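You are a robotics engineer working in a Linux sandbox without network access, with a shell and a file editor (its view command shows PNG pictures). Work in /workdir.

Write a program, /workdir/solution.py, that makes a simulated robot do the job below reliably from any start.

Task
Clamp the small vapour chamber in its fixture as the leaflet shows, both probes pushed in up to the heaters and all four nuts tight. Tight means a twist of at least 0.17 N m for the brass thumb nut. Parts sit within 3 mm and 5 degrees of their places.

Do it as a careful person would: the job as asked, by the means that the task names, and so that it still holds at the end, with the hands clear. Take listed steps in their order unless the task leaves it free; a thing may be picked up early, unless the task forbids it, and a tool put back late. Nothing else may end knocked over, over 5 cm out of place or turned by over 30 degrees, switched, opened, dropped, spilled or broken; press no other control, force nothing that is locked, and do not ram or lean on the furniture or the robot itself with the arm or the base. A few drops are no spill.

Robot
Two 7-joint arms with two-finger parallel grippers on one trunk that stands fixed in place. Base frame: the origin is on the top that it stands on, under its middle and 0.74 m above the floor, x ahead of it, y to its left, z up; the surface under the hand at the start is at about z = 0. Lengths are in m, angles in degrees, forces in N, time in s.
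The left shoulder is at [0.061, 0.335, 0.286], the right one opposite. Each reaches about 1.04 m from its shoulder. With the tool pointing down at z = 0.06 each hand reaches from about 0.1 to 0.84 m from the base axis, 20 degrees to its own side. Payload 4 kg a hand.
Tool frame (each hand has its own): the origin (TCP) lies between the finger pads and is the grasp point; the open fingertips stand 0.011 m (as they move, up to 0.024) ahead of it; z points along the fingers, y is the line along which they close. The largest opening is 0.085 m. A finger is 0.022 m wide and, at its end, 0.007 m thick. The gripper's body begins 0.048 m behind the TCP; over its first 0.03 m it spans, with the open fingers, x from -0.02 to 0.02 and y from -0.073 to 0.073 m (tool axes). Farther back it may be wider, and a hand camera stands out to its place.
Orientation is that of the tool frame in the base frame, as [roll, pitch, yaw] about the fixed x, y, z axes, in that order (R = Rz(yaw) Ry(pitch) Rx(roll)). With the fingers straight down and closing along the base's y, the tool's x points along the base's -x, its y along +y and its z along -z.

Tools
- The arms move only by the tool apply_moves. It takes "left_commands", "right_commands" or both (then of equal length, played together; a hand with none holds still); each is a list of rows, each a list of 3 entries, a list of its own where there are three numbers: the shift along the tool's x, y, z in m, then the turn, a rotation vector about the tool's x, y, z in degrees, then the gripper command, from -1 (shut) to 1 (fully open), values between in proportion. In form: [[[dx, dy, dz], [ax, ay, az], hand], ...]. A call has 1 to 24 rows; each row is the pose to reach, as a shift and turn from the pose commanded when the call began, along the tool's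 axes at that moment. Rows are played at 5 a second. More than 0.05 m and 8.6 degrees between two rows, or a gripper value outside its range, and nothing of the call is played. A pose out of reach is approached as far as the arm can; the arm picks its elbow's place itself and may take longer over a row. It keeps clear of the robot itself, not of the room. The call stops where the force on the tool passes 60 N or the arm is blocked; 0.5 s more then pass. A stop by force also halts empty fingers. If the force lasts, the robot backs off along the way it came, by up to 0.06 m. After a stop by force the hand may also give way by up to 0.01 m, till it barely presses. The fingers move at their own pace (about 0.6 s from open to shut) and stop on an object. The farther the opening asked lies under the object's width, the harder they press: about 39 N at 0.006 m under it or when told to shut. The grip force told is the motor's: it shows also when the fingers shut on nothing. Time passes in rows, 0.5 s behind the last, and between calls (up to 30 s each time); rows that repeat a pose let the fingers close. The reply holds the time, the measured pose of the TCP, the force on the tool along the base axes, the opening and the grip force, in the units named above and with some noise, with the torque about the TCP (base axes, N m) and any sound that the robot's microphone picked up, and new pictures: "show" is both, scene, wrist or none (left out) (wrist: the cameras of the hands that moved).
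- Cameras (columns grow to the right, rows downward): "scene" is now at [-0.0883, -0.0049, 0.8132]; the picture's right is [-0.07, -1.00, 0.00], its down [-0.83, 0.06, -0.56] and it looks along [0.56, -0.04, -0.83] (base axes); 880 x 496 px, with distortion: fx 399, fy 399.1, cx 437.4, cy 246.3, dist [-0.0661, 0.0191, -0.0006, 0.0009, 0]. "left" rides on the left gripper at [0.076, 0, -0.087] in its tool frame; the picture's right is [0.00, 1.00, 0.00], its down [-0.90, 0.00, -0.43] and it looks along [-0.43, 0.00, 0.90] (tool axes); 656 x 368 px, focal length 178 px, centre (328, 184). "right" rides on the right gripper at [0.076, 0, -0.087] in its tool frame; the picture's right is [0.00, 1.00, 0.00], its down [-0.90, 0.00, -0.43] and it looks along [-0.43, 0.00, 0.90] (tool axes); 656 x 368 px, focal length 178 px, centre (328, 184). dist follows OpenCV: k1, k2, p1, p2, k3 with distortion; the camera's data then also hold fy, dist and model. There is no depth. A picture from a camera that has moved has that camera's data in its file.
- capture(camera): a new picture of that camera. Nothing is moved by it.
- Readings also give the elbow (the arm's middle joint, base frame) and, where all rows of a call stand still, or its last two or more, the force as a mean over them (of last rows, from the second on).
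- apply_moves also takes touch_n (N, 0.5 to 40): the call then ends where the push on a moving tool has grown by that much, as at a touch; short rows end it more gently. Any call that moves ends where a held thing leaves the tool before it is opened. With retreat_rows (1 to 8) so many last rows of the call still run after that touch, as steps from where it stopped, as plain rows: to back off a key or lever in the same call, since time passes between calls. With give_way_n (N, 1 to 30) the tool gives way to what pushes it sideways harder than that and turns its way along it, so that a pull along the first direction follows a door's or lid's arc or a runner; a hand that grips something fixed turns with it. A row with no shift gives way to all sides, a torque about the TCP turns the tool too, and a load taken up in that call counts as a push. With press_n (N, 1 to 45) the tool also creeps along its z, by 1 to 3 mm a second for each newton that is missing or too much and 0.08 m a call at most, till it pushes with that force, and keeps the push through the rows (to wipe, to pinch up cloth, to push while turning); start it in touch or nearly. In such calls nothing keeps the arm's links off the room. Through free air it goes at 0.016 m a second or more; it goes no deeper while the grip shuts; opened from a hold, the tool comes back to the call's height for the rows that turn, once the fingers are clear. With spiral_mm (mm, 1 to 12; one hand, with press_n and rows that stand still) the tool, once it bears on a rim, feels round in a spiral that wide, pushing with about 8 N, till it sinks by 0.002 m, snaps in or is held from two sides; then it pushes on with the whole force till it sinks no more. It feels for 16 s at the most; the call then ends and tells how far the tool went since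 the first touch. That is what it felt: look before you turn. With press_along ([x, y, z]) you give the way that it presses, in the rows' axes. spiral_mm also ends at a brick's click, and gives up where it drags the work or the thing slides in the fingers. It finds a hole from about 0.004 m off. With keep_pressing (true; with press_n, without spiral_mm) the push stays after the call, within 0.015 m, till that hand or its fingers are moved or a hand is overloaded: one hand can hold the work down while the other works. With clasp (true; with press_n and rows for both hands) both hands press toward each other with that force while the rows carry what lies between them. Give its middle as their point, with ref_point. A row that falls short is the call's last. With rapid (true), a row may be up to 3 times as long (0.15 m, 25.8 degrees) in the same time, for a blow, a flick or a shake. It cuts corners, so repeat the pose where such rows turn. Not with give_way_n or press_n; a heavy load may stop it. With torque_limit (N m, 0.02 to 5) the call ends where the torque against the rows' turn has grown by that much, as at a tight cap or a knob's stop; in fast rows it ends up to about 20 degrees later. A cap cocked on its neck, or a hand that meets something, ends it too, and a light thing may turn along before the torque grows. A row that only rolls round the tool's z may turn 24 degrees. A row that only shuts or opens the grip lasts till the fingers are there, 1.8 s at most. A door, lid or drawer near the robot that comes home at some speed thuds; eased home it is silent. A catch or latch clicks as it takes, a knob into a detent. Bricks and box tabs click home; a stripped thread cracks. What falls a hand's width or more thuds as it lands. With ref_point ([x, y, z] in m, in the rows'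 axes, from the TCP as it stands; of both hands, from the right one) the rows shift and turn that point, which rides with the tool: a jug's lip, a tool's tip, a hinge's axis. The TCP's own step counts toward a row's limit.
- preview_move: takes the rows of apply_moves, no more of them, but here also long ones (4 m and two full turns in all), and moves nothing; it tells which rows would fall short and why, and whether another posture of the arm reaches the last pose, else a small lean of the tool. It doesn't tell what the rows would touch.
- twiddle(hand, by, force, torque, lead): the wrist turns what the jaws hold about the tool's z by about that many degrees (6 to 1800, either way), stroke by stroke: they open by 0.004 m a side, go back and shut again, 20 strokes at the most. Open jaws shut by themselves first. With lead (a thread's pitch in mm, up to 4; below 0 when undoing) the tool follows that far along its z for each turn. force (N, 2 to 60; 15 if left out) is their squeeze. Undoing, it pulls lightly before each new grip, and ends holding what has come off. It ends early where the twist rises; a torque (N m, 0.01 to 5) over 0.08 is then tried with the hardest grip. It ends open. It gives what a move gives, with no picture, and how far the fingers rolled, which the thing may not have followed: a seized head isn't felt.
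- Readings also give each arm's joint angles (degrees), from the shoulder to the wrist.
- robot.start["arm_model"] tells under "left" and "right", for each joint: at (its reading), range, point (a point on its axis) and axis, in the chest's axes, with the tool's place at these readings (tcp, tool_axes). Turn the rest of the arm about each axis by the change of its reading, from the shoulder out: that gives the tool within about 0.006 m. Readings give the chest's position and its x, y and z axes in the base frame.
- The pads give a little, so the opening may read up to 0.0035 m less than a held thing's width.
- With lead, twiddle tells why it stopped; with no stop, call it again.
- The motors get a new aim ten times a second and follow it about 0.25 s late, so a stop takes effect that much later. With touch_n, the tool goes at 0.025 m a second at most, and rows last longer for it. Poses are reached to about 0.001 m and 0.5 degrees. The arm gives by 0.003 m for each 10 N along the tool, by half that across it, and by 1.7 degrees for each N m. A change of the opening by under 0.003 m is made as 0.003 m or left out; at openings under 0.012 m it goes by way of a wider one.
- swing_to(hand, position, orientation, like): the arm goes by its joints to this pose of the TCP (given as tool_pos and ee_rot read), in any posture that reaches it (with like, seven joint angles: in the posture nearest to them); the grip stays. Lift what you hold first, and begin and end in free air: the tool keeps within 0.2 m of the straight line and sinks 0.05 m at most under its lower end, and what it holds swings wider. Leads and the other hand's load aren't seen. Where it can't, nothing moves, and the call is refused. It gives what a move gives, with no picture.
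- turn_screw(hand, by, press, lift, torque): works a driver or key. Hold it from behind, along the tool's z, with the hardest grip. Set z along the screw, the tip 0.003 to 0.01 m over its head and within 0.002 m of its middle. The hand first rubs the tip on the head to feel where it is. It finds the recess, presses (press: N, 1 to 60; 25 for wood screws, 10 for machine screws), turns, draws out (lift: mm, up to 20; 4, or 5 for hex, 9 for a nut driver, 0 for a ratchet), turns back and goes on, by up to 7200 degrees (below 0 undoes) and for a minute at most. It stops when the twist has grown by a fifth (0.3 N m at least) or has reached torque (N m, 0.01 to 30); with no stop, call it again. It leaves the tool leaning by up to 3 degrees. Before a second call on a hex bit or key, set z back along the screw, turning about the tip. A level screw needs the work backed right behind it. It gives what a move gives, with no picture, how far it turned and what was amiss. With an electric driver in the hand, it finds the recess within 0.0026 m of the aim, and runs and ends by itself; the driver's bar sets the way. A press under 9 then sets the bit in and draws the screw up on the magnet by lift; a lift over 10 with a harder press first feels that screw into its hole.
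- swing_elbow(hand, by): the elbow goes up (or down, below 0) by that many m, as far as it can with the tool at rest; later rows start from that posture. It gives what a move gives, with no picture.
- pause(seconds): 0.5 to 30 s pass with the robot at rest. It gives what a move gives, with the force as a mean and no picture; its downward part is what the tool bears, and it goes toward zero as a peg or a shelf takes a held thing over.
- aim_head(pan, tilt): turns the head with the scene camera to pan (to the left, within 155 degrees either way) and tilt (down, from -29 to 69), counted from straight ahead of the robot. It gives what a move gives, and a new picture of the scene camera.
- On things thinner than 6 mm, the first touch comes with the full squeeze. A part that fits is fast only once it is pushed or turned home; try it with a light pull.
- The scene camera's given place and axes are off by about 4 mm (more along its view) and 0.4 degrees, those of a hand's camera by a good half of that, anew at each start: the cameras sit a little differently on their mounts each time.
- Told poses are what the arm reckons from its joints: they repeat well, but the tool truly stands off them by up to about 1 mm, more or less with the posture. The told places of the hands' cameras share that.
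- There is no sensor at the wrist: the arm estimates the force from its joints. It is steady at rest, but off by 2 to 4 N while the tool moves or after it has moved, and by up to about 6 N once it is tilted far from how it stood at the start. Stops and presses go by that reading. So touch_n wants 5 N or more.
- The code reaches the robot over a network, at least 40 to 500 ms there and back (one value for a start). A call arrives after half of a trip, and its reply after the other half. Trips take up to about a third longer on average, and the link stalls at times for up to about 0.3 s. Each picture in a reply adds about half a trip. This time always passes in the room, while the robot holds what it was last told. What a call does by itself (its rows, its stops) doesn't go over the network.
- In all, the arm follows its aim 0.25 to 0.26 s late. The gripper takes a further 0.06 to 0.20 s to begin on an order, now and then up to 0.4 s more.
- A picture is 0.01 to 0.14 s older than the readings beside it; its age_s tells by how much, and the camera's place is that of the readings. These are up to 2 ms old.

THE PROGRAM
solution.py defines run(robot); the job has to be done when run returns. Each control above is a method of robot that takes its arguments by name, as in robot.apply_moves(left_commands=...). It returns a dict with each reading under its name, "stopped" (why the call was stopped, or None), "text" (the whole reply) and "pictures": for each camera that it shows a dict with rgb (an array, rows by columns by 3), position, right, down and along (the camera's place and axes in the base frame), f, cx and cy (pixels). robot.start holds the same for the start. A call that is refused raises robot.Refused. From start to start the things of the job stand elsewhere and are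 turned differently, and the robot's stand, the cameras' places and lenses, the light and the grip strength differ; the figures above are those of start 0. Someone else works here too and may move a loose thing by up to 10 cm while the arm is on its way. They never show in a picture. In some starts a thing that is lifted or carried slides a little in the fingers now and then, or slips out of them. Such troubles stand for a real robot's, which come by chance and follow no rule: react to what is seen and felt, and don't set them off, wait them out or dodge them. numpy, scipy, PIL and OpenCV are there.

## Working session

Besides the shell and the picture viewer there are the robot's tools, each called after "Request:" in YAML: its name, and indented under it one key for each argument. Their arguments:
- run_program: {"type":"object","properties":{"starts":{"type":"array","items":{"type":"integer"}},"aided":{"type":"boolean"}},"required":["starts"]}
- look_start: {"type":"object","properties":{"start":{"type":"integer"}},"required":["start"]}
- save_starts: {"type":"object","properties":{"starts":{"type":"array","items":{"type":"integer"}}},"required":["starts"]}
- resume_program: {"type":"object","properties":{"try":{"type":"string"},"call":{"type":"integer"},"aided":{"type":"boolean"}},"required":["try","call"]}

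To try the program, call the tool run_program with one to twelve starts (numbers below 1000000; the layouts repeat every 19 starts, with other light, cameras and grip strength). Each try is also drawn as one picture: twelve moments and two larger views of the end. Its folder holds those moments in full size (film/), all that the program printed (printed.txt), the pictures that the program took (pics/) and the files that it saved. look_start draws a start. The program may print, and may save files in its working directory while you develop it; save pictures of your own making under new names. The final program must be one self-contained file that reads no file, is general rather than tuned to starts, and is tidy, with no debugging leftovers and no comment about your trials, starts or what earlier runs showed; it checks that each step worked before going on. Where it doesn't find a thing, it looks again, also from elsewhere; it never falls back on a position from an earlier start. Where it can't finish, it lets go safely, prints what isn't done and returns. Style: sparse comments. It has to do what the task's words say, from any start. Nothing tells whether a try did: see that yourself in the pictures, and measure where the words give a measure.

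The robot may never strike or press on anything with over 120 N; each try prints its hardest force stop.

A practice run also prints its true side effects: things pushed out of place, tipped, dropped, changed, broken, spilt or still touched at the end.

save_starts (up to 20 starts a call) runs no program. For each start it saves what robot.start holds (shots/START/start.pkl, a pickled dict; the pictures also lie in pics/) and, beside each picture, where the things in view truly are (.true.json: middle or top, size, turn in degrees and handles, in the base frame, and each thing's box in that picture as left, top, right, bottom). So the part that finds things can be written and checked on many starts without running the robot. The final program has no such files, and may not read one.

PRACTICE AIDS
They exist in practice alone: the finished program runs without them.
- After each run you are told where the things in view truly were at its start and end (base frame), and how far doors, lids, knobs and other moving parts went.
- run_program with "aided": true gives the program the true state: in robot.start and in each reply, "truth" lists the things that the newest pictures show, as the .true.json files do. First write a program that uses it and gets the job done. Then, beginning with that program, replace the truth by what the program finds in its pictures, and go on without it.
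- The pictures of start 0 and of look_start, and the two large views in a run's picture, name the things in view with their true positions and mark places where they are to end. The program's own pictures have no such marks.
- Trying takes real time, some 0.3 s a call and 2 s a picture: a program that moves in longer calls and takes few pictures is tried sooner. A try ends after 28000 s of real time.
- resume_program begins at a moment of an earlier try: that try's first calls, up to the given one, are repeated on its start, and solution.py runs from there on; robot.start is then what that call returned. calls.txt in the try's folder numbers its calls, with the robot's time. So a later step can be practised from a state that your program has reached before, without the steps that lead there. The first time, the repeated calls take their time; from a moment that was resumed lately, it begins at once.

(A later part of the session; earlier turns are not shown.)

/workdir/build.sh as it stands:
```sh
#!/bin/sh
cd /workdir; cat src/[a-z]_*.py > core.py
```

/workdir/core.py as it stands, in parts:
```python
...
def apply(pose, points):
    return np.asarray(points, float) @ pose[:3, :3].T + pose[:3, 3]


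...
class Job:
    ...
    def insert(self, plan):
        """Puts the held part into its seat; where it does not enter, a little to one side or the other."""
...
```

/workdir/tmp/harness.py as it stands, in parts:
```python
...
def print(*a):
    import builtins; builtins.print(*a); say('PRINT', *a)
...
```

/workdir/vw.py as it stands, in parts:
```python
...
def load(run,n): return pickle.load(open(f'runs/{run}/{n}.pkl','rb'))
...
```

```bash
cd /workdir; sed -n 1,75p runs/060_start702/trace.txt | cut -c1-200
```

```text
  22   39.6 gauge L [370.  -89.7  -0.1]y0t0 leaflet [512.3 -47.    0. ]y1t0 mount [-3.8 -1.3  2. ] cradle:0.9 heater:0.9,0.8 probe:0.9,0.9,0.4 chamber:0.4 sink:0.9 sleeve:0.9,0.9,0.9,0.9,0.3,0.3 nut:0
  34   65.6 gauge R [370.  -90.1  -0.1]y-0t0 leaflet [513.  -49.1   0. ]y0t0 mount [-2.9  1.8 -1.9] cradle:1.0 heater:0.8,0.8 probe:0.9,0.9,0.4 chamber:0.5 sink:0.9 sleeve:0.9,0.9,0.9,0.8,0.3 nut:0.9,
  34   65.6 plan <R c4.3 cradle[213.8  47.4   9. ] y-186 t0 s0.95 p1.1 w50 t0,0 cradle> 
  44   86.6 take w50.0 held [0.2 0.  0.2 0.  0.  0. ] j[ 58.  40. -13. 114.  17.  29. -89.] 
  49   97.6 insert cradle [-0.1 -0.1  0.4 -0.  -0.   0.1] 
  53  102.1 plan <R c4.7 heater[462.1  44.3  11.5] y81 t0 s0.79 p1.2 w20 t0,0 heater 1> 
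  63  119.3 take w20.0 held [-0.2  0.   0.2  0.   0.   0. ] j[ 26.  54. -31.  82.  32.  53.  14.] 
  72  132.8 feel [ -0.3  -0.5 -15.1   0.   -0.2   0.3] F[1.1, 1.0, -2.4] 
  77  139.1 insert heater 1 [0.3 0.5 0.2 0.1 0.1 0.1] 
  81  143.8 plan <L c6.7 heater[467.8 185.9  11.5] y60 t0 s0.81 p1.0 w20 t0,0 heater 2> 
  97  170.1 take w20.0 held [ 0.4  0.  -0.1  0.   0.   0. ] j[  5.  41. -20. 109.  22.  34. -12.] 
 106  184.7 insert heater 2 [ 0.1 -0.2 -0.6 -0.   0.2  0.1] 
 110  189.6 plan <R c6.6 probe[ 474.2 -137.6    8. ] y-138 t0 s0.92 p1.2 w16 t0,0 probe 1> 
 123  213.7 take w16.0 held [-0.4  0.   0.1  0.   0.   0. ] j[ 11.  44. -21. 103.  24.  37.  -5.] 
 128  225.9   . apply_moves INJECTED hover: left the tool {} [0.2788, -0.0697, 0.0394] [-0.3, 0.6, -1.9] [0.05, -0.15, -0.07] 0.016
 129  228.1 insert probe 1 [ 2.5 -0.1 -0.2 -0.2 -0.1 -0. ] 
 133  232.7 plan <R c5.1 probe[ 511.  -318.9    8. ] y-21 t0 s0.89 p1.5 w16 t0,0 probe 2> 
 143  250.5 take w16.0 held [ 0.2 -0.  -0.3  0.   0.   0. ] j[ -5.  42.  -9. 104.  11.  34. -30.] 
 149  262.0 insert probe 2 [ 0.7 -0.2 -0.2 -0.1  0.1 -0.1] 
 162  276.6 study chamber [395.3 145.5  11.3] F[ 24. 229.  12.]t15 s0.73 TRUTH [ 24. 229.  15.]t16 cpu4
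 162  276.6 plan <L c10.6 chamber[395.7 146.7  10.4] y-103 t15 s0.73 p1.2S w50 t15,0 via[287.2  90.    2.2]y-135t0> 
 174  302.7 take w50.0 held [-0.   0.   0.2  0.   0.   0. ] j[  7.  38. -13. 120. -18.  23. -78.] 
 178  311.4 feel [ 0.4  0.5 -6.1 -0.2 -0.3 -0.3] F[-0.9, 1.0, 1.7] 
 194  334.9 study chamber [287.2  90.    2.2] F[-86. 176.   2.]t0 s0.91 TRUTH [-87. 175.   2.]t0 cpu4
 194  334.9 set_down . cpu6
 194  334.9 plan <R c4.0 chamber[289.2  89.7   2.2] y-135 t0 s0.93 p1.2S w50 t0,0 chamber> 
 206  355.9 take w50.0 held [-0.5  0.  -0.8  0.   0.   0. ] j[ 42.  49. -31.  99.  36.  42. -47.] 
 213  368.2 insert chamber [ 0.2  0.1 -0.   0.2 -0.1  0.1] 
 217  372.9 plan <L c4.7 sink[393.6 299.9   4. ] y-182 t0 s0.85 p1.2 w50 t0,0 heat sink> 
 230  393.8 take w50.0 held [-0.3  0.  -0.2  0.   0.   0. ] j[  9.  32.   4. 128.  -7.  20.   4.] 
 239  411.5 insert heat sink [ 0.1  0.5  0.7 -0.   0.2  0. ] 
 243  415.9 plan <L c4.4 sleeve[475.6 -67.3  13. ] y0 t0 s0.85 p0.9 w16 t0,0 sleeve 1> 
 252  428.2 take w16.0 held [0.3 0.  0.1 0.  0.  0. ] j[ 37.  53. -12.  76.  12.  52.  38.] 
 257  439.1 insert sleeve 1 [-0.7 -0.2  0.2 -0.   0.2  0. ] 
 261  443.6 plan <L c7.2 sleeve[ 274.4 -232.7   13. ] y0 t0 s0.93 p0.9 w16 t0,0 sleeve 2> 
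 270  456.2 take w15.7 held [-0.7  0.   0.2  0.   0.   0. ] j[ 61.  56. -17.  69.  17.  56.  25.] 
 278  470.5 insert sleeve 2 [-0.1 -0.1  0.6 -0.1  0.  -0.1] 
 282  475.3 plan <L c7.4 sleeve[ 247.1 -319.8   13. ] y0 t0 s0.93 p0.8 w16 t0,0 sleeve 3> 
 291  487.6 take w16.0 held [-0.3  0.   0.6  0.   0.   0. ] j[ 70.  66. -14.  45.  13.  69.  10.] 
 298  501.7 insert sleeve 3 [-0.9 -0.3  0.8 -0.2  0.1 -0.1] 
 302  506.8 plan <R c4.4 sleeve[ 364.6 -356.6   13. ] y0 t0 s0.93 p0.9 w16 t0,0 sleeve 4> 
 315  528.6 take w15.7 held [0.1 0.  0.7 0.  0.  0. ] j[ -14.   31.  -11.  132.   18.   18. -133.] 
 323  542.8 feel [ 0.3  0.  -4.4  0.1  0.   0.2] F[1.0, 1.0, -0.4] 
 323  542.8 insert sleeve 4 [-0.3 -0.   1.4 -0.1  0.  -0.2] 
 327  547.2 plan <L c7.2 nut[ 212.2 -256.     8.5] y0 t0 s0.84 p1.0 w25 t0,0 nut 1> 
 340  571.0 take w24.5 held [0.2 0.  0.2 0.  0.  0. ] j[ 71.  56. -10.  70.  10.  55. -52.] 
 349  585.5 insert nut 1 [-0.7  0.3  6.7  0.2  0.2  0.1] 
 350  647.9   . twiddle None {'fingers rolled': 900.0, 'strokes': 6} [0.3423, -0.0277, 0.1128] [-0.9, 2.2, 0.3] [-0.32, 0.01, 0.0] 0.0373
 352  709.1   . twiddle None {'fingers rolled': 800.0, 'strokes': 5} [0.3416, -0.0285, 0.1106] [1.9, 1.8, 0.9] [-0.22, 0.44, -0.01] 0.0373
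 354  726.6   . twiddle None {'fingers rolled': 120.0, 'strokes': 2} [0.3418, -0.0282, 0.1104] [-1.3, 3.7, 2.0] [-0.11, 0.14, -0.14] 0.0373
 357  745.0   . twiddle None {'fingers rolled': 120.0, 'strokes': 2} [0.3418, -0.0277, 0.1091] [0.0, 2.7, -0.7] [-0.22, 0.23, -0.04] 0.0373
 359  762.1   . twiddle None {'fingers rolled': 120.0, 'strokes': 2} [0.3418, -0.0281, 0.1085] [1.7, 2.6, 2.3] [-0.05, 0.49, -0.02] 0.0373
 361  787.0   . twiddle the twist at the wrist rose to the torque asked for {'fingers rolled': 87.0, 'strokes': 3} [0.3423, -0.0282, 0.109] [-1.3, 2.6, 0.4] [-0.23, -0.19, -0.05] 0.0364
 361  787.0 screw . 
 365  791.2 plan <L c16.4 nut[ 171.7 -396.4    8.5] y0 t0 s0.88 p0.9 w25 t15,15 via[ 287.2 -239.9    8.4]y-165t0> cpu6
 376  815.3 take w24.5 held [ 0.2  0.  -0.3  0.  -0.   0. ] j[  77.   69.    6.   41.  -20.   64. -112.] 
 380  823.4 feel [-1.   0.9 -5.7  0.3 -0.1  0.1] F[0.1, 0.5, 0.3] 
 383  827.8 set_down . 
 383  827.8 plan <L c7.2 nut[ 287.2 -239.9    8.4] y-165 t0 s0.60 p1.0 w25 t0,0 nut 2> 
 392  841.6 take w24.5 held [-0.2  0.   0.2  0.   0.   0. ] j[ 60.  59. -19.  66.  19.  58.  25.] 
 400  854.4 insert nut 2 [-0.5  0.6  6.6  0.1  0.1  0. ] 
 401  915.6   . twiddle None {'fingers rolled': 870.0, 'strokes': 6} [0.3977, -0.152, 0.1131] [0.4, 3.0, 0.4] [-0.21, 0.33, -0.14] 0.0373
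 403  988.6   . twiddle None {'fingers rolled': 900.0, 'strokes': 6} [0.3976, -0.152, 0.1107] [-0.9, 0.5, -0.4] [0.02, 0.05, -0.16] 0.0373
 405 1005.9   . twiddle None {'fingers rolled': 120.0, 'strokes': 2} [0.3981, -0.1522, 0.1104] [1.7, 2.7, 0.3] [-0.09, 0.31, 0.1] 0.0373
 407 1023.1   . twiddle None {'fingers rolled': 120.0, 'strokes': 2} [0.3984, -0.1531, 0.1093] [0.1, 0.2, -1.6] [-0.06, 0.24, -0.08] 0.0373
 409 1040.5   . twiddle None {'fingers rolled': 120.0, 'strokes': 2} [0.3984, -0.1529, 0.109] [1.0, 2.7, 1.4] [-0.09, 0.35, -0.09] 0.0364
 411 1062.0   . twiddle the twist at the wrist rose to the torque asked for {'fingers rolled': 21.0, 'strokes': 2} [0.3974, -0.1521, 0.1081] [1.1, 3.5, 1.0] [-0.42, 0.35, -0.06] 0.0364
 411 1062.0 screw . 
 415 1066.2 plan <R c4.4 nut[ 357.  -501.5    8.5] y0 t0 s0.87 p0.7 w25 t0,0 nut 3> 
 428 1088.6 take w24.8 held [ 0.7  0.  -0.1  0.   0.   0. ] j[-43.  36. -18. 125.  28.  22.  32.] 
 437 1104.7 insert nut 3 [ 0.2 -0.1  6.   0.3 -0.1  0.2] 
 438 1166.9   . twiddle None {'fingers rolled': 900.0, 'strokes': 6} [0.398, -0.0278, 0.1113] [-0.3, 0.3, -0.5] [-0.01, -0.1, -0.24] 0.0376
 440 1228.2   . twiddle None {'fingers rolled': 800.0, 'strokes': 5} [0.3981, -0.0282, 0.1112] [-0.4, 1.4, -0.5] [-0.08, -0.11, -0.02] 0.0373
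 442 1245.2   . twiddle None {'fingers rolled': 120.0, 'strokes': 2} [0.3971, -0.0285, 0.1094] [-0.9, 0.2, -1.6] [0.05, -0.27, -0.09] 0.0373
 445 1263.9   . twiddle None {'fingers rolled': 120.0, 'strokes': 2} [0.3978, -0.0283, 0.1094] [-0.9, 0.1, -1.6] [0.04, -0.14, -0.05] 0.0373
```

```bash
cd /workdir; cat > tmp/track.py <<'EOF'
import sys, pickle, numpy as np
sys.path.insert(0, '/workdir')
from core import *
np.set_printoptions(precision=1, suppress=True, linewidth=200)
run, name = sys.argv[1], sys.argv[2]
log = pickle.load(open(f'/workdir/runs/{run}/log.pkl', 'rb'))
last = None
for e in log:
    if not e['truth']: continue
    F = inv(e['fixture'])
    t = [tuple(np.round(apply(F, 1000 * np.array(x.get('middle') or x.get('top'))), 0)) for x in e['truth'] if name in x.get('name', '')]
    if t and t != last: print(e['n'], e['tag'], e['done'][-1:] , [tuple(map(int, a)) for a in t])
    last = t or last
EOF
python3 - <<'EOF'
import pickle
log = pickle.load(open('/workdir/runs/060_start702/log.pkl','rb'))
print(log[10]['truth'][:2] if log[10]['truth'] else None)
EOF
```

```text
[{'name': 'heater cradle', 'centre': [0.37, -0.09, 0.021], 'size': [0.08, 0.05, 0.018], 'yaw': -90.0, 'tilt': 0, 'foot_top_z': [0.012, 0.03]}, {'name': 'copper heater', 'centre': [0.469, 0.188, 0.012], 'size': [0.02, 0.02, 0.023], 'yaw': 62.0, 'tilt': 0, 'foot_top_z': [0.0, 0.023]}]
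```

```bash
cd /workdir; sh build.sh; cp core.py solution.py; cp core.py tmp/final_v15.py; md5sum solution.py; python3 -c "import solution"; grep -nE "open\(|pickle|truth|import " solution.py
```

```text
9e9f57491b65b3af272d86fc2619dde8  solution.py
5:import collections
6:import contextlib
7:import copy
8:import functools
9:import itertools
11:import cv2
12:import numpy as np
13:from numpy.linalg import inv, norm
14:from scipy import ndimage
15:from scipy.spatial import ConvexHull
16:from scipy.spatial.transform import Rotation
```

Request:
run_program:
  starts: [736,737,738,739,740,741,742,743,744,745,746,747]

```text
start 736: the program ran to its end; ended at 4591 s after 877 calls; force stops 0; side effects: none; picture: runs/061_start736/film.png
truly, at the start (base frame, m): heater cradle middle [0.178, 0.163, 0.009], turned -177.0 degrees; copper heater middle [0.269, 0.471, 0.012], turned 93.0 degrees; thermocouple probe middle [0.269, -0.185, 0.008], turned 57.0 degrees; copper heater middle [0.44, 0.298, 0.012], turned 18.0 degrees; thermocouple probe middle [0.197, -0.08, 0.008], turned 174.0 degrees; small vapour chamber middle [0.326, 0.293, 0.002], turned -97.0 degrees; flanged heat sink middle [0.499, 0.471, 0.016], turned -118.0 degrees; spacer sleeve middle [0.451, 0.106, 0.013], turned -154.0 degrees; spacer sleeve middle [0.316, 0.202, 0.013], turned 34.0 degrees; spacer sleeve middle [0.366, -0.196, 0.013], turned -10.0 degrees; spacer sleeve middle [0.342, -0.138, 0.013], turned -127.0 degrees; brass thumb nut middle [0.463, -0.263, 0.009], turned 149.0 degrees; brass thumb nut middle [0.432, -0.124, 0.009], turned 124.0 degrees; brass thumb nut middle [0.49, -0.349, 0.009], turned -58.0 degrees; brass thumb nut middle [0.331, -0.302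, 0.009], turned 95.0 degrees; test stack leaflet middle [0.62, 0.075, 0.133], turned -89.0 degrees
truly, at the end (base frame, m): heater cradle middle [0.37, 0.06, 0.021], turned 90.0 degrees; thermocouple probe middle [0.321, 0.04, 0.02], turned -90.0 degrees; thermocouple probe middle [0.321, 0.08, 0.02], turned -90.0 degrees; flanged heat sink middle [0.37, 0.059, 0.061], turned 90.0 degrees; spacer sleeve middle [0.398, 0.122, 0.066], turned 114.0 degrees; spacer sleeve middle [0.341, 0.122, 0.066], turned 22.0 degrees; spacer sleeve middle [0.342, -0.002, 0.066], turned 21.0 degrees; spacer sleeve middle [0.398, -0.003, 0.066], turned -127.0 degrees; brass thumb nut middle [0.398, -0.002, 0.088], turned 161.0 degrees; brass thumb nut middle [0.342, 0.122, 0.088], turned 136.0 degrees; brass thumb nut middle [0.342, -0.002, 0.088], turned -29.0 degrees; brass thumb nut middle [0.398, 0.122, 0.088], turned 116.0 degrees
The stack is built and clamped.

start 737: the program ran to its end; ended at 2303 s after 814 calls; force stops 0; side effects: none; picture: runs/061_start737/film.png
truly, at the start (base frame, m): heater cradle middle [0.055, 0.181, 0.009], turned 7.0 degrees; copper heater middle [0.136, 0.119, 0.012], turned 111.0 degrees; thermocouple probe middle [0.132, 0.07, 0.008], turned 103.0 degrees; copper heater middle [0.225, 0.175, 0.012], turned 67.0 degrees; thermocouple probe middle [0.578, -0.278, 0.008], turned -101.0 degrees; small vapour chamber middle [0.407, 0.187, 0.01], turned -89.0 degrees; flanged heat sink middle [0.594, 0.322, 0.016], turned 157.0 degrees; spacer sleeve middle [0.398, -0.359, 0.013], turned 84.0 degrees; spacer sleeve middle [0.193, -0.219, 0.013], turned -114.0 degrees; spacer sleeve middle [0.407, -0.107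, 0.013], turned -52.0 degrees; spacer sleeve middle [0.231, -0.333, 0.013], turned -69.0 degrees; brass thumb nut middle [0.115, -0.15, 0.009], turned 36.0 degrees; brass thumb nut middle [0.435, -0.287, 0.009], turned 60.0 degrees; brass thumb nut middle [0.309, -0.113, 0.009], turned 2.0 degrees; brass thumb nut middle [0.305, -0.237, 0.009], turned -134.0 degrees; test stack leaflet middle [0.564, 0.015, 0.133], turned -90.0 degrees
truly, at the end (base frame, m): heater cradle middle [0.37, 0.01, 0.021], turned -90.0 degrees; thermocouple probe middle [0.321, 0.03, 0.02], turned -89.0 degrees; thermocouple probe middle [0.321, -0.009, 0.02], turned -89.0 degrees; flanged heat sink middle [0.37, 0.01, 0.061], turned 91.0 degrees; spacer sleeve middle [0.342, -0.052, 0.066], turned 127.0 degrees; spacer sleeve middle [0.398, -0.052, 0.066], turned -107.0 degrees; spacer sleeve middle [0.342, 0.073, 0.066], turned -52.0 degrees; spacer sleeve middle [0.398, 0.073, 0.066], turned -67.0 degrees; brass thumb nut middle [0.398, 0.072, 0.088], turned 67.0 degrees; brass thumb nut middle [0.342, -0.052, 0.088], turned 91.0 degrees; brass thumb nut middle [0.342, 0.072, 0.088], turned 25.0 degrees; brass thumb nut middle [0.398, -0.052, 0.088], turned -116.0 degrees
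Trying again: the part has slipped out of the fingers.
The stack is built and clamped.

start 738: the program ran to its end; ended at 1701 s after 577 calls; force stops 0; side effects: none; picture: runs/061_start738/film.png
truly, at the start (base frame, m): heater cradle middle [0.187, 0.034, 0.009], turned 102.0 degrees; copper heater middle [0.259, 0.315, 0.012], turned -100.0 degrees; thermocouple probe middle [0.351, -0.198, 0.008], turned 175.0 degrees; copper heater middle [0.326, 0.235, 0.012], turned 79.0 degrees; thermocouple probe middle [0.193, -0.207, 0.008], turned 160.0 degrees; small vapour chamber middle [0.447, 0.193, 0.002], turned -112.0 degrees; flanged heat sink middle [0.527, 0.387, 0.016], turned 84.0 degrees; spacer sleeve middle [0.468, -0.171, 0.013], turned -18.0 degrees; spacer sleeve middle [0.483, 0.111, 0.013], turned -55.0 degrees; spacer sleeve middle [0.381, -0.344, 0.013], turned -87.0 degrees; spacer sleeve middle [0.313, -0.427, 0.013], turned -168.0 degrees; brass thumb nut middle [0.404, -0.129, 0.009], turned 151.0 degrees; brass thumb nut middle [0.472, -0.025, 0.009], turned -94.0 degrees; brass thumb nut middle [0.286, -0.34, 0.009], turned 151.0 degrees; brass thumb nut middle [0.378, -0.292, 0.009], turned 148.0 degrees; test stack leaflet middle [0.614, 0.01, 0.133], turned -90.0 degrees
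truly, at the end (base frame, m): heater cradle middle [0.37, 0.01, 0.021], turned 90.0 degrees; thermocouple probe middle [0.321, 0.03, 0.02], turned -90.0 degrees; thermocouple probe middle [0.321, -0.011, 0.02], turned -90.0 degrees; flanged heat sink middle [0.369, 0.009, 0.061], turned 90.0 degrees; spacer sleeve middle [0.398, -0.052, 0.066], turned -4.0 degrees; spacer sleeve middle [0.342, 0.072, 0.066], turned -69.0 degrees; spacer sleeve middle [0.397, 0.072, 0.066], turned -87.0 degrees; spacer sleeve middle [0.342, -0.052, 0.066], turned -110.0 degrees; brass thumb nut middle [0.398, -0.052, 0.088], turned 153.0 degrees; brass thumb nut middle [0.342, 0.072, 0.088], turned -95.0 degrees; brass thumb nut middle [0.342, -0.052, 0.088], turned 151.0 degrees; brass thumb nut middle [0.398, 0.072, 0.088], turned 177.0 degrees
The stack is built and clamped.

start 739: the program ran to its end; ended at 4049 s after 806 calls; force stops 0; side effects: none; picture: runs/061_start739/film.png
truly, at the start (base frame, m): heater cradle middle [0.133, -0.054, 0.009], turned 81.0 degrees; copper heater middle [0.254, 0.059, 0.012], turned 42.0 degrees; thermocouple probe middle [0.304, -0.225, 0.008], turned -91.0 degrees; copper heater middle [0.248, 0.004, 0.012], turned -25.0 degrees; thermocouple probe middle [0.365, -0.52, 0.008], turned -66.0 degrees; small vapour chamber middle [0.439, 0.075, 0.002], turned -116.0 degrees; flanged heat sink middle [0.541, 0.293, 0.016], turned -135.0 degrees; spacer sleeve middle [0.437, -0.319, 0.013], turned -27.0 degrees; spacer sleeve middle [0.459, -0.41, 0.013], turned -167.0 degrees; spacer sleeve middle [0.355, -0.355, 0.013], turned -8.0 degrees; spacer sleeve middle [0.256, -0.36, 0.013], turned 180.0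 degrees; brass thumb nut middle [0.452, -0.081, 0.009], turned -160.0 degrees; brass thumb nut middle [0.234, -0.137, 0.009], turned -139.0 degrees; brass thumb nut middle [0.226, -0.29, 0.009], turned -19.0 degrees; brass thumb nut middle [0.403, -0.242, 0.009], turned -48.0 degrees; test stack leaflet middle [0.605, -0.065, 0.133], turned -89.0 degrees
truly, at the end (base frame, m): heater cradle middle [0.371, -0.09, 0.021], turned 90.0 degrees; thermocouple probe middle [0.321, -0.07, 0.02], turned -90.0 degrees; thermocouple probe middle [0.321, -0.11, 0.02], turned -90.0 degrees; flanged heat sink middle [0.369, -0.09, 0.061], turned 90.0 degrees; spacer sleeve middle [0.398, -0.151, 0.066], turned 3.0 degrees; spacer sleeve middle [0.342, -0.152, 0.066], turned -122.0 degrees; spacer sleeve middle [0.342, -0.028, 0.066], turned 36.0 degrees; spacer sleeve middle [0.398, -0.028, 0.066], turned -90.0 degrees; brass thumb nut middle [0.342, -0.028, 0.088], turned 178.0 degrees; brass thumb nut middle [0.398, -0.028, 0.088], turned -158.0 degrees; brass thumb nut middle [0.342, -0.152, 0.088], turned 11.0 degrees; brass thumb nut middle [0.398, -0.152, 0.088], turned -63.0 degrees
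The stack is built and clamped.

start 740: the program ran to its end; ended at 3637 s after 804 calls; force stops 0; side effects: none; picture: runs/061_start740/film.png
truly, at the start (base frame, m): heater cradle middle [0.214, 0.047, 0.009], turned -6.0 degrees; copper heater middle [0.469, 0.188, 0.012], turned 62.0 degrees; thermocouple probe middle [0.536, -0.33, 0.008], turned -109.0 degrees; copper heater middle [0.464, 0.046, 0.012], turned 79.0 degrees; thermocouple probe middle [0.456, -0.155, 0.008], turned 131.0 degrees; small vapour chamber middle [0.394, 0.139, 0.015], turned -103.0 degrees; flanged heat sink middle [0.392, 0.296, 0.016], turned 177.0 degrees; spacer sleeve middle [0.477, -0.07, 0.013], turned -140.0 degrees; spacer sleeve middle [0.365, -0.357, 0.013], turned 92.0 degrees; spacer sleeve middle [0.274, -0.234, 0.013], turned 37.0 degrees; spacer sleeve middle [0.246, -0.32, 0.013], turned -50.0 degrees; brass thumb nut middle [0.359, -0.503, 0.009], turned -156.0 degrees; brass thumb nut middle [0.211, -0.254, 0.009], turned -42.0 degrees; brass thumb nut middle [0.319, -0.556, 0.009], turned 119.0 degrees; brass thumb nut middle [0.171, -0.398, 0.009], turned 6.0 degrees; test stack leaflet middle [0.609, -0.052, 0.133], turned -89.0 degrees
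truly, at the end (base frame, m): heater cradle middle [0.37, -0.09, 0.021], turned -90.0 degrees; thermocouple probe middle [0.321, -0.11, 0.02], turned -90.0 degrees; thermocouple probe middle [0.321, -0.07, 0.02], turned -90.0 degrees; flanged heat sink middle [0.37, -0.091, 0.061], turned 90.0 degrees; spacer sleeve middle [0.342, -0.028, 0.066], turned -141.0 degrees; spacer sleeve middle [0.343, -0.152, 0.066], turned 121.0 degrees; spacer sleeve middle [0.398, -0.152, 0.066], turned 81.0 degrees; spacer sleeve middle [0.398, -0.028, 0.066], turned -50.0 degrees; brass thumb nut middle [0.342, -0.152, 0.088], turned -123.0 degrees; brass thumb nut middle [0.342, -0.028, 0.088], turned -30.0 degrees; brass thumb nut middle [0.398, -0.028, 0.088], turned 175.0 degrees; brass thumb nut middle [0.398, -0.152, 0.088], turned -21.0 degrees
The stack is built and clamped.

start 741: the program ran to its end; ended at 1890 s after 784 calls; force stops 0; side effects: none; picture: runs/061_start741/film.png
truly, at the start (base frame, m): heater cradle middle [0.624, 0.157, 0.009], turned -161.0 degrees; copper heater middle [0.693, -0.185, 0.012], turned 174.0 degrees; thermocouple probe middle [0.349, 0.038, 0.008], turned 49.0 degrees; copper heater middle [0.925, -0.048, 0.012], turned 72.0 degrees; thermocouple probe middle [0.192, -0.032, 0.008], turned -65.0 degrees; small vapour chamber middle [0.683, 0.009, 0.002], turned -152.0 degrees; flanged heat sink middle [0.788, -0.274, 0.016], turned -72.0 degrees; spacer sleeve middle [0.214, 0.123, 0.013], turned -36.0 degrees; spacer sleeve middle [0.211, 0.048, 0.013], turned -14.0 degrees; spacer sleeve middle [0.521, 0.115, 0.013], turned -80.0 degrees; spacer sleeve middle [0.395, 0.148, 0.013], turned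 -21.0 degrees; brass thumb nut middle [0.162, -0.209, 0.009], turned 17.0 degrees; brass thumb nut middle [0.146, -0.107, 0.009], turned 130.0 degrees; brass thumb nut middle [0.231, -0.131, 0.009], turned -53.0 degrees; brass thumb nut middle [0.291, -0.108, 0.009], turned -14.0 degrees; test stack leaflet middle [0.42, -0.272, 0.133], turned 180.0 degrees
truly, at the end (base frame, m): thermocouple probe middle [0.529, -0.021, 0.02], turned -180.0 degrees; thermocouple probe middle [0.49, -0.021, 0.02], turned -180.0 degrees; flanged heat sink middle [0.511, -0.069, 0.061], turned 0.0 degrees; spacer sleeve middle [0.448, -0.042, 0.066], turned -66.0 degrees; spacer sleeve middle [0.572, -0.098, 0.066], turned -61.0 degrees; spacer sleeve middle [0.572, -0.041, 0.066], turned -96.0 degrees; spacer sleeve middle [0.448, -0.098, 0.066], turned -51.0 degrees; brass thumb nut middle [0.448, -0.042, 0.088], turned 3.0 degrees; brass thumb nut middle [0.572, -0.098, 0.088], turned 160.0 degrees; brass thumb nut middle [0.448, -0.098, 0.088], turned -81.0 degrees; brass thumb nut middle [0.572, -0.042, 0.088], turned -45.0 degrees; wiring chart middle [0.51, -0.561, 0.133], turned 0.0 degrees; test stack leaflet middle [0.42, -0.272, 0.133], turned 180.0 degrees
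The stack is built and clamped.

start 742: the program ran to its end; ended at 3551 s after 884 calls; force stops 0; side effects: none; picture: runs/061_start742/film.png
truly, at the start (base frame, m): heater cradle middle [0.729, 0.073, 0.009], turned 151.0 degrees; copper heater middle [0.552, 0.145, 0.012], turned 167.0 degrees; thermocouple probe middle [0.103, -0.103, 0.008], turned 53.0 degrees; copper heater middle [0.594, 0.097, 0.012], turned 172.0 degrees; thermocouple probe middle [0.338, 0.168, 0.008], turned -141.0 degrees; small vapour chamber middle [0.744, -0.017, 0.002], turned 170.0 degrees; flanged heat sink middle [0.866, -0.177, 0.016], turned -165.0 degrees; spacer sleeve middle [0.425, 0.151, 0.013], turned -55.0 degrees; spacer sleeve middle [0.18, -0.262, 0.013], turned 103.0 degrees; spacer sleeve middle [0.465, 0.079, 0.013], turned -25.0 degrees; spacer sleeve middle [0.388, -0.139, 0.013], turned 25.0 degrees; brass thumb nut middle [0.175, -0.191, 0.009], turned -107.0 degrees; brass thumb nut middle [0.524, -0.175, 0.009], turned -121.0 degrees; brass thumb nut middle [0.219, -0.073, 0.009], turned 109.0 degrees; brass thumb nut middle [0.342, -0.159, 0.009], turned -80.0 degrees; test stack leaflet middle [0.522, -0.317, 0.133], turned -180.0 degrees
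truly, at the end (base frame, m): thermocouple probe middle [0.49, -0.021, 0.02], turned 180.0 degrees; thermocouple probe middle [0.53, -0.021, 0.02], turned 180.0 degrees; flanged heat sink middle [0.51, -0.07, 0.061], turned -180.0 degrees; spacer sleeve middle [0.572, -0.097, 0.066], turned -85.0 degrees; spacer sleeve middle [0.448, -0.041, 0.066], turned 84.0 degrees; spacer sleeve middle [0.572, -0.042, 0.066], turned -22.0 degrees; spacer sleeve middle [0.448, -0.097, 0.066], turned 13.0 degrees; brass thumb nut middle [0.448, -0.042, 0.088], turned -91.0 degrees; brass thumb nut middle [0.572, -0.042, 0.088], turned -138.0 degrees; brass thumb nut middle [0.572, -0.098, 0.088], turned 57.0 degrees; brass thumb nut middle [0.448, -0.098, 0.088], turned -91.0 degrees; wiring chart middle [0.51, -0.561, 0.133], turned 0.0 degrees; test stack leaflet middle [0.522, -0.317, 0.133], turned -180.0 degrees
The stack is built and clamped.

start 743: the program ran to its end; ended at 1896 s after 732 calls; force stops 0; side effects: none; picture: runs/061_start743/film.png
truly, at the start (base frame, m): heater cradle middle [0.241, 0.247, 0.009], turned 53.0 degrees; copper heater middle [0.26, 0.403, 0.012], turned 146.0 degrees; thermocouple probe middle [0.33, -0.477, 0.008], turned -168.0 degrees; copper heater middle [0.391, 0.32, 0.012], turned 98.0 degrees; thermocouple probe middle [0.422, -0.263, 0.008], turned -156.0 degrees; small vapour chamber middle [0.431, 0.208, 0.002], turned -83.0 degrees; flanged heat sink middle [0.567, 0.413, 0.016], turned -71.0 degrees; spacer sleeve middle [0.258, -0.276, 0.013], turned 167.0 degrees; spacer sleeve middle [0.179, -0.325, 0.013], turned 114.0 degrees; spacer sleeve middle [0.226, -0.186, 0.013], turned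 -122.0 degrees; spacer sleeve middle [0.254, -0.328, 0.013], turned -73.0 degrees; brass thumb nut middle [0.45, -0.041, 0.009], turned -136.0 degrees; brass thumb nut middle [0.467, -0.172, 0.009], turned -126.0 degrees; brass thumb nut middle [0.229, -0.06, 0.009], turned -28.0 degrees; brass thumb nut middle [0.312, -0.26, 0.009], turned 155.0 degrees; test stack leaflet middle [0.601, 0.04, 0.133], turned -89.0 degrees
truly, at the end (base frame, m): heater cradle middle [0.37, 0.011, 0.021], turned 90.0 degrees; thermocouple probe middle [0.321, -0.009, 0.02], turned -90.0 degrees; thermocouple probe middle [0.321, 0.031, 0.02], turned -90.0 degrees; flanged heat sink middle [0.371, 0.009, 0.061], turned -90.0 degrees; spacer sleeve middle [0.399, -0.052, 0.066], turned -149.0 degrees; spacer sleeve middle [0.342, -0.052, 0.066], turned 143.0 degrees; spacer sleeve middle [0.342, 0.072, 0.066], turned -92.0 degrees; spacer sleeve middle [0.398, 0.072, 0.066], turned 2.0 degrees; brass thumb nut middle [0.398, -0.052, 0.088], turned -148.0 degrees; brass thumb nut middle [0.398, 0.072, 0.088], turned -121.0 degrees; brass thumb nut middle [0.342, 0.072, 0.088], turned -29.0 degrees; brass thumb nut middle [0.342, -0.052, 0.088], turned 173.0 degrees
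Trying again: the cradle does not go in.
Trying again: the part has slipped out of the fingers.
The stack is built and clamped.

start 744: the program ran to its end; ended at 2392 s after 663 calls; force stops 0; side effects: none; picture: runs/061_start744/film.png
truly, at the start (base frame, m): heater cradle middle [0.186, 0.18, 0.009], turned -50.0 degrees; copper heater middle [0.122, -0.022, 0.012], turned 2.0 degrees; thermocouple probe middle [0.453, -0.544, 0.008], turned 60.0 degrees; copper heater middle [0.379, -0.027, 0.012], turned -151.0 degrees; thermocouple probe middle [0.152, -0.186, 0.008], turned 145.0 degrees; small vapour chamber middle [0.245, 0.062, 0.002], turned -106.0 degrees; flanged heat sink middle [0.489, 0.205, 0.016], turned -109.0 degrees; spacer sleeve middle [0.413, 0.025, 0.013], turned -52.0 degrees; spacer sleeve middle [0.418, -0.092, 0.013], turned -89.0 degrees; spacer sleeve middle [0.411, -0.345, 0.013], turned 152.0 degrees; spacer sleeve middle [0.304, -0.382, 0.013], turned 22.0 degrees; brass thumb nut middle [0.186, -0.266, 0.009], turned 117.0 degrees; brass thumb nut middle [0.275, -0.291, 0.009], turned 169.0 degrees; brass thumb nut middle [0.226, -0.426, 0.009], turned -40.0 degrees; brass thumb nut middle [0.262, -0.352, 0.009], turned -74.0 degrees; test stack leaflet middle [0.564, -0.131, 0.133], turned -89.0 degrees
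truly, at the end (base frame, m): heater cradle middle [0.32, -0.14, 0.021], turned -90.0 degrees; thermocouple probe middle [0.271, -0.161, 0.02], turned -90.0 degrees; thermocouple probe middle [0.271, -0.12, 0.02], turned -90.0 degrees; flanged heat sink middle [0.32, -0.141, 0.061], turned -90.0 degrees; spacer sleeve middle [0.348, -0.079, 0.066], turned -52.0 degrees; spacer sleeve middle [0.292, -0.078, 0.066], turned -106.0 degrees; spacer sleeve middle [0.348, -0.202, 0.066], turned -178.0 degrees; spacer sleeve middle [0.292, -0.202, 0.066], turned 99.0 degrees; brass thumb nut middle [0.348, -0.078, 0.088], turned 132.0 degrees; brass thumb nut middle [0.292, -0.078, 0.088], turned 165.0 degrees; brass thumb nut middle [0.292, -0.202, 0.088], turned -15.0 degrees; brass thumb nut middle [0.348, -0.202, 0.088], turned -84.0 degrees
The stack is built and clamped.

start 745: the program ran to its end; ended at 3929 s after 1513 calls; force stops 0; side effects: none; picture: runs/061_start745/film.png
truly, at the start (base frame, m): heater cradle middle [0.238, 0.166, 0.009], turned 37.0 degrees; copper heater middle [0.477, 0.159, 0.012], turned 47.0 degrees; thermocouple probe middle [0.219, -0.154, 0.008], turned 140.0 degrees; copper heater middle [0.341, 0.469, 0.012], turned 96.0 degrees; thermocouple probe middle [0.203, -0.297, 0.008], turned 23.0 degrees; small vapour chamber middle [0.382, 0.215, 0.014], turned -97.0 degrees; flanged heat sink middle [0.556, 0.328, 0.016], turned 11.0 degrees; spacer sleeve middle [0.45, -0.194, 0.013], turned 89.0 degrees; spacer sleeve middle [0.45, -0.234, 0.013], turned 2.0 degrees; spacer sleeve middle [0.223, -0.027, 0.013], turned -63.0 degrees; spacer sleeve middle [0.416, -0.45, 0.013], turned -101.0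 degrees; brass thumb nut middle [0.478, -0.075, 0.009], turned 35.0 degrees; brass thumb nut middle [0.368, -0.338, 0.009], turned 159.0 degrees; brass thumb nut middle [0.391, -0.187, 0.009], turned -57.0 degrees; brass thumb nut middle [0.33, -0.243, 0.009], turned 58.0 degrees; test stack leaflet middle [0.612, -0.004, 0.133], turned -91.0 degrees
truly, at the end (base frame, m): heater cradle middle [0.37, 0.01, 0.021], turned 90.0 degrees; thermocouple probe middle [0.321, 0.03, 0.02], turned -90.0 degrees; thermocouple probe middle [0.321, -0.01, 0.02], turned -91.0 degrees; flanged heat sink middle [0.37, 0.01, 0.061], turned -90.0 degrees; spacer sleeve middle [0.398, -0.052, 0.066], turned 109.0 degrees; spacer sleeve middle [0.398, 0.072, 0.066], turned 27.0 degrees; spacer sleeve middle [0.342, 0.072, 0.066], turned -5.0 degrees; spacer sleeve middle [0.342, -0.051, 0.066], turned -4.0 degrees; brass thumb nut middle [0.342, 0.072, 0.088], turned 60.0 degrees; brass thumb nut middle [0.342, -0.052, 0.088], turned -173.0 degrees; brass thumb nut middle [0.398, -0.052, 0.088], turned -56.0 degrees; brass thumb nut middle [0.398, 0.072, 0.088], turned 70.0 degrees
Trying again: the part has slipped out of the fingers.
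Trying again: the part has slipped out of the fingers.
Trying again: the part has slipped out of the fingers.
Trying again: the fingers closed to 0 mm on the sleeve.
Trying again: the fingers closed to 5 mm on the sleeve.
Trying again: no sleeve can be taken.
Trying again: the fingers closed to 0 mm on the sleeve.
Trying again: the fingers closed to 0 mm on the sleeve.
Trying again: the fingers closed to 0 mm on the sleeve.
The probe 1 is not found in its seat.
Trying again: the fingers closed to 6 mm on the sleeve.
Trying again: the part has slipped out of the fingers.
The stack is built and clamped.

start 746: the program ran to its end; ended at 2310 s after 733 calls; force stops 0; side effects: none; picture: runs/061_start746/film.png
truly, at the start (base frame, m): heater cradle middle [0.13, -0.027, 0.009], turned -60.0 degrees; copper heater middle [0.418, 0.216, 0.012], turned -102.0 degrees; thermocouple probe middle [0.199, 0.116, 0.008], turned 89.0 degrees; copper heater middle [0.086, 0.091, 0.012], turned 107.0 degrees; thermocouple probe middle [0.422, -0.053, 0.008], turned -26.0 degrees; small vapour chamber middle [0.419, 0.107, 0.002], turned -91.0 degrees; flanged heat sink middle [0.248, 0.339, 0.016], turned -135.0 degrees; spacer sleeve middle [0.351, -0.264, 0.013], turned -99.0 degrees; spacer sleeve middle [0.168, -0.375, 0.013], turned -10.0 degrees; spacer sleeve middle [0.319, -0.37, 0.013], turned -52.0 degrees; spacer sleeve middle [0.44, -0.423, 0.013], turned 117.0 degrees; brass thumb nut middle [0.152, -0.297, 0.009], turned 88.0 degrees; brass thumb nut middle [0.493, -0.434, 0.009], turned -121.0 degrees; brass thumb nut middle [0.179, -0.197, 0.009], turned 0.0 degrees; brass thumb nut middle [0.229, -0.358, 0.009], turned -4.0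 degrees; test stack leaflet middle [0.568, -0.054, 0.133], turned -88.0 degrees
truly, at the end (base frame, m): heater cradle middle [0.32, -0.09, 0.021], turned -90.0 degrees; thermocouple probe middle [0.271, -0.111, 0.02], turned -90.0 degrees; thermocouple probe middle [0.271, -0.07, 0.02], turned -90.0 degrees; flanged heat sink middle [0.321, -0.09, 0.061], turned -90.0 degrees; spacer sleeve middle [0.292, -0.028, 0.066], turned -56.0 degrees; spacer sleeve middle [0.348, -0.028, 0.066], turned 37.0 degrees; spacer sleeve middle [0.348, -0.151, 0.066], turned -8.0 degrees; spacer sleeve middle [0.292, -0.152, 0.066], turned -166.0 degrees; brass thumb nut middle [0.348, -0.028, 0.088], turned 88.0 degrees; brass thumb nut middle [0.292, -0.152, 0.088], turned -90.0 degrees; brass thumb nut middle [0.292, -0.028, 0.088], turned -14.0 degrees; brass thumb nut middle [0.348, -0.152, 0.088], turned -16.0 degrees
Trying again: the fingers closed to 0 mm on the heater.
Trying again: the probe 2 does not go in.
The stack is built and clamped.

start 747: the program ran to its end; ended at 1877 s after 659 calls; force stops 0; side effects: none; picture: runs/061_start747/film.png
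truly, at the start (base frame, m): heater cradle middle [0.202, 0.136, 0.009], turned -125.0 degrees; copper heater middle [0.272, 0.401, 0.012], turned 112.0 degrees; thermocouple probe middle [0.317, -0.159, 0.008], turned 170.0 degrees; copper heater middle [0.308, 0.255, 0.012], turned -153.0 degrees; thermocouple probe middle [0.4, -0.153, 0.008], turned 15.0 degrees; small vapour chamber middle [0.451, 0.174, 0.002], turned -90.0 degrees; flanged heat sink middle [0.428, 0.361, 0.016], turned -16.0 degrees; spacer sleeve middle [0.303, -0.299, 0.013], turned -100.0 degrees; spacer sleeve middle [0.328, 0.154, 0.013], turned 135.0 degrees; spacer sleeve middle [0.213, -0.179, 0.013], turned 161.0 degrees; spacer sleeve middle [0.436, 0.013, 0.013], turned 40.0 degrees; brass thumb nut middle [0.361, -0.366, 0.009], turned 100.0 degrees; brass thumb nut middle [0.456, 0.071, 0.009], turned -77.0 degrees; brass thumb nut middle [0.496, -0.318, 0.009], turned -21.0 degrees; brass thumb nut middle [0.206, -0.127, 0.009], turned -5.0 degrees; test stack leaflet middle [0.61, 0.022, 0.133], turned -92.0 degrees
truly, at the end (base frame, m): heater cradle middle [0.37, 0.01, 0.021], turned -90.0 degrees; thermocouple probe middle [0.321, 0.031, 0.02], turned -91.0 degrees; thermocouple probe middle [0.321, -0.009, 0.02], turned -90.0 degrees; flanged heat sink middle [0.369, 0.01, 0.061], turned -90.0 degrees; spacer sleeve middle [0.342, -0.052, 0.066], turned -85.0 degrees; spacer sleeve middle [0.342, 0.072, 0.066], turned 155.0 degrees; spacer sleeve middle [0.398, 0.073, 0.066], turned 160.0 degrees; spacer sleeve middle [0.399, -0.052, 0.066], turned -5.0 degrees; brass thumb nut middle [0.342, -0.052, 0.088], turned 130.0 degrees; brass thumb nut middle [0.342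, 0.072, 0.088], turned -92.0 degrees; brass thumb nut middle [0.398, 0.072, 0.088], turned 7.0 degrees; brass thumb nut middle [0.398, -0.052, 0.088], turned 7.0 degrees
Trying again: the part has slipped out of the fingers.
The stack is built and clamped.
```

```bash
cd /workdir; ls runs/061_start745; ls runs/061_start745/film; cat runs/061_start745/printed.txt
```

```text
calls.txt
film
film.png
pics
printed.txt
solution.py
00_0s.png
01_80s.png
02_214s.png
03_364s.png
04_624s.png
05_855s.png
06_1324s.png
07_1835s.png
08_2283s.png
09_2785s.png
10_3475s.png
11_3929s.png
Trying again: the part has slipped out of the fingers.
Trying again: the part has slipped out of the fingers.
Trying again: the part has slipped out of the fingers.
Trying again: the fingers closed to 0 mm on the sleeve.
Trying again: the fingers closed to 5 mm on the sleeve.
Trying again: no sleeve can be taken.
Trying again: the fingers closed to 0 mm on the sleeve.
Trying again: the fingers closed to 0 mm on the sleeve.
Trying again: the fingers closed to 0 mm on the sleeve.
The probe 1 is not found in its seat.
Trying again: the fingers closed to 6 mm on the sleeve.
Trying again: the part has slipped out of the fingers.
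The stack is built and clamped.
```

View /workdir/runs/061_start745/film.png

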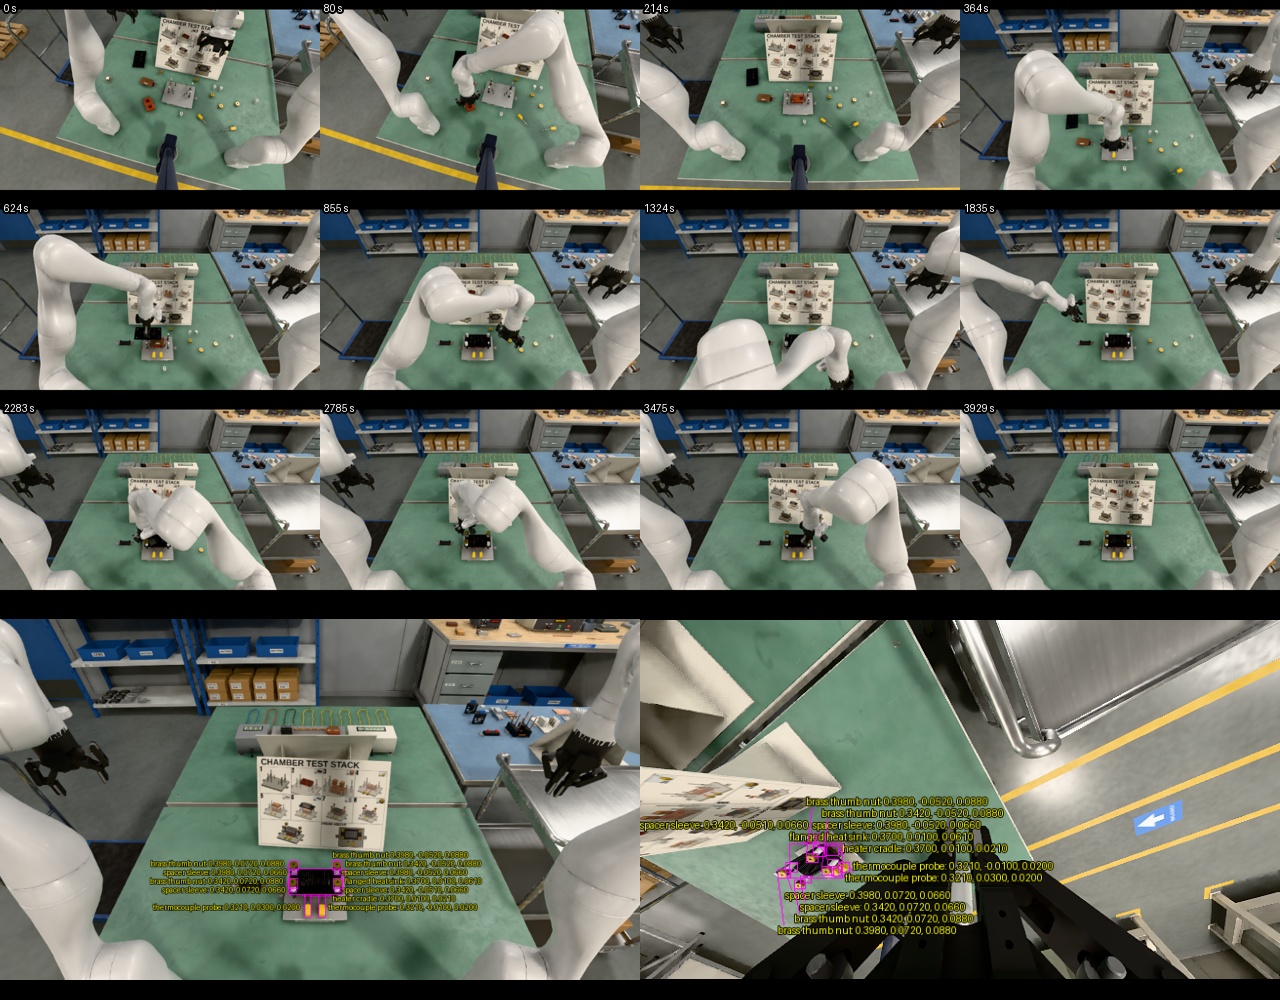

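```bash
cd /workdir; cat tmp/crop.py; ls runs/061_start745/pics | head -8; ls runs/061_start745/pics | wc -l; cat runs/061_start745/pics/$(ls runs/061_start745/pics | grep json | sed -n 20p); grep -ci "thud\|crack" runs/061_start7*/calls.txt; head -5 runs/061_start745/calls.txt | cut -c1-250
```

```text
import sys; sys.path.insert(0,'/workdir')
from dv import *
run=sys.argv[1]; c=np.array([float(x) for x in sys.argv[2].split(',')]); R=int(sys.argv[3]); ims=[]
for n in sys.argv[4:]:
    f=glob.glob(f'/workdir/runs/{run}/pics/{int(n):03d}_*.png')[0]
    v=View(picture(f)); v.rgb=picture(f)['rgb']
    d=norm(v.pose[:3,3]-c); r=int(R*178/d); s=max(1,int(round(210/r)))
    im=cv2.resize(show(v,c,r,s,gamma=0.8),(420,420)); cv2.putText(im,n,(5,20),0,0.7,(0,255,255),2); ims.append(im)
save(ims,3)
000_left.json
000_left.png
000_right.json
000_right.png
000_scene.json
000_scene.png
015_scene.json
015_scene.png
626
{"position": [0.5507, 0.1537, 0.1871], "right": [-0.8682, -0.4962, -0.0021], "down": [-0.4491, 0.7842, 0.4281], "along": [-0.2108, 0.3726, -0.9037], "f": 177.5, "cx": 328.0, "cy": 184.0, "age_s": 0.053}runs/061_start736/calls.txt:0
runs/061_start737/calls.txt:0
runs/061_start738/calls.txt:0
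runs/061_start739/calls.txt:0
runs/061_start740/calls.txt:0
runs/061_start741/calls.txt:0
runs/061_start742/calls.txt:0
runs/061_start743/calls.txt:0
runs/061_start744/calls.txt:0
runs/061_start745/calls.txt:0
runs/061_start746/calls.txt:0
runs/061_start747/calls.txt:0
1 1.0 s apply_moves
2 2.2 s apply_moves
3 2.3 s preview_move
4 6.9 s apply_moves
5 8.1 s apply_moves
```

```bash
cd /workdir; cat > tmp/endcheck.py <<'EOF'
import sys, glob, json, cv2, numpy as np
FIX = {736:(370,60,0),737:(370,10,0),738:(370,10,0),739:(370,-90,0),740:(370,-90,0),741:(510,-70,-90),742:(510,-70,-90),743:(370,10,0),744:(320,-140,0),745:(370,10,0),746:(320,-90,0),747:(370,10,0)}
def ortho(f, fix, z, R=75, S=2):
    m = json.load(open(f[:-3] + 'json')); a = np.radians(fix[2])
    u, v = np.meshgrid(np.arange(-R, R, 1 / S), np.arange(-R, R, 1 / S))
    x, y = -v - 10, -u
    P = np.stack([fix[0] + np.cos(a) * x - np.sin(a) * y, fix[1] + np.sin(a) * x + np.cos(a) * y, 0 * x + z], -1) - 1000 * np.array(m['position'])
    d = P @ m['along']
    if d.min() < 40: return None, None
    px, py = m['cx'] + m['f'] * (P @ m['right']) / d, m['cy'] + m['f'] * (P @ m['down']) / d
    return cv2.remap(cv2.imread(f), px.astype('f4'), py.astype('f4'), cv2.INTER_CUBIC), d.mean()
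rows = []
for s, fix in FIX.items():
    best = None
    for f in sorted(glob.glob(f'/workdir/runs/061_start{s}/pics/*_left.png') + glob.glob(f'/workdir/runs/061_start{s}/pics/*_right.png'), key=lambda f: int(f.split('/')[-1].split('_')[0])):
        im, d = ortho(f, fix, 45.5)
        if im is None or d > 230: continue
        c = im[100:160, 80:220].astype(float) + 1
        cop = ((c[..., 2] > 1.25 * c[..., 1]) & (c[..., 1] > 0.42 * c[..., 2]) & (c[..., 2] > 40)).mean()
        if cop > 0.75: best = f, im
    im = best[1] if best else np.zeros((300, 300, 3), 'u1')
    cv2.putText(im, f"{s} {best[0].split('/')[-1][:-4] if best else ''}", (4, 16), 0, 0.5, (0, 255, 255), 1); rows.append(im)
cv2.imwrite('/workdir/tmp/endcheck.png', np.vstack([np.hstack(rows[i:i + 4]) for i in (0, 4, 8)]))
EOF
python3 tmp/endcheck.py
```

```text
(no output)
```

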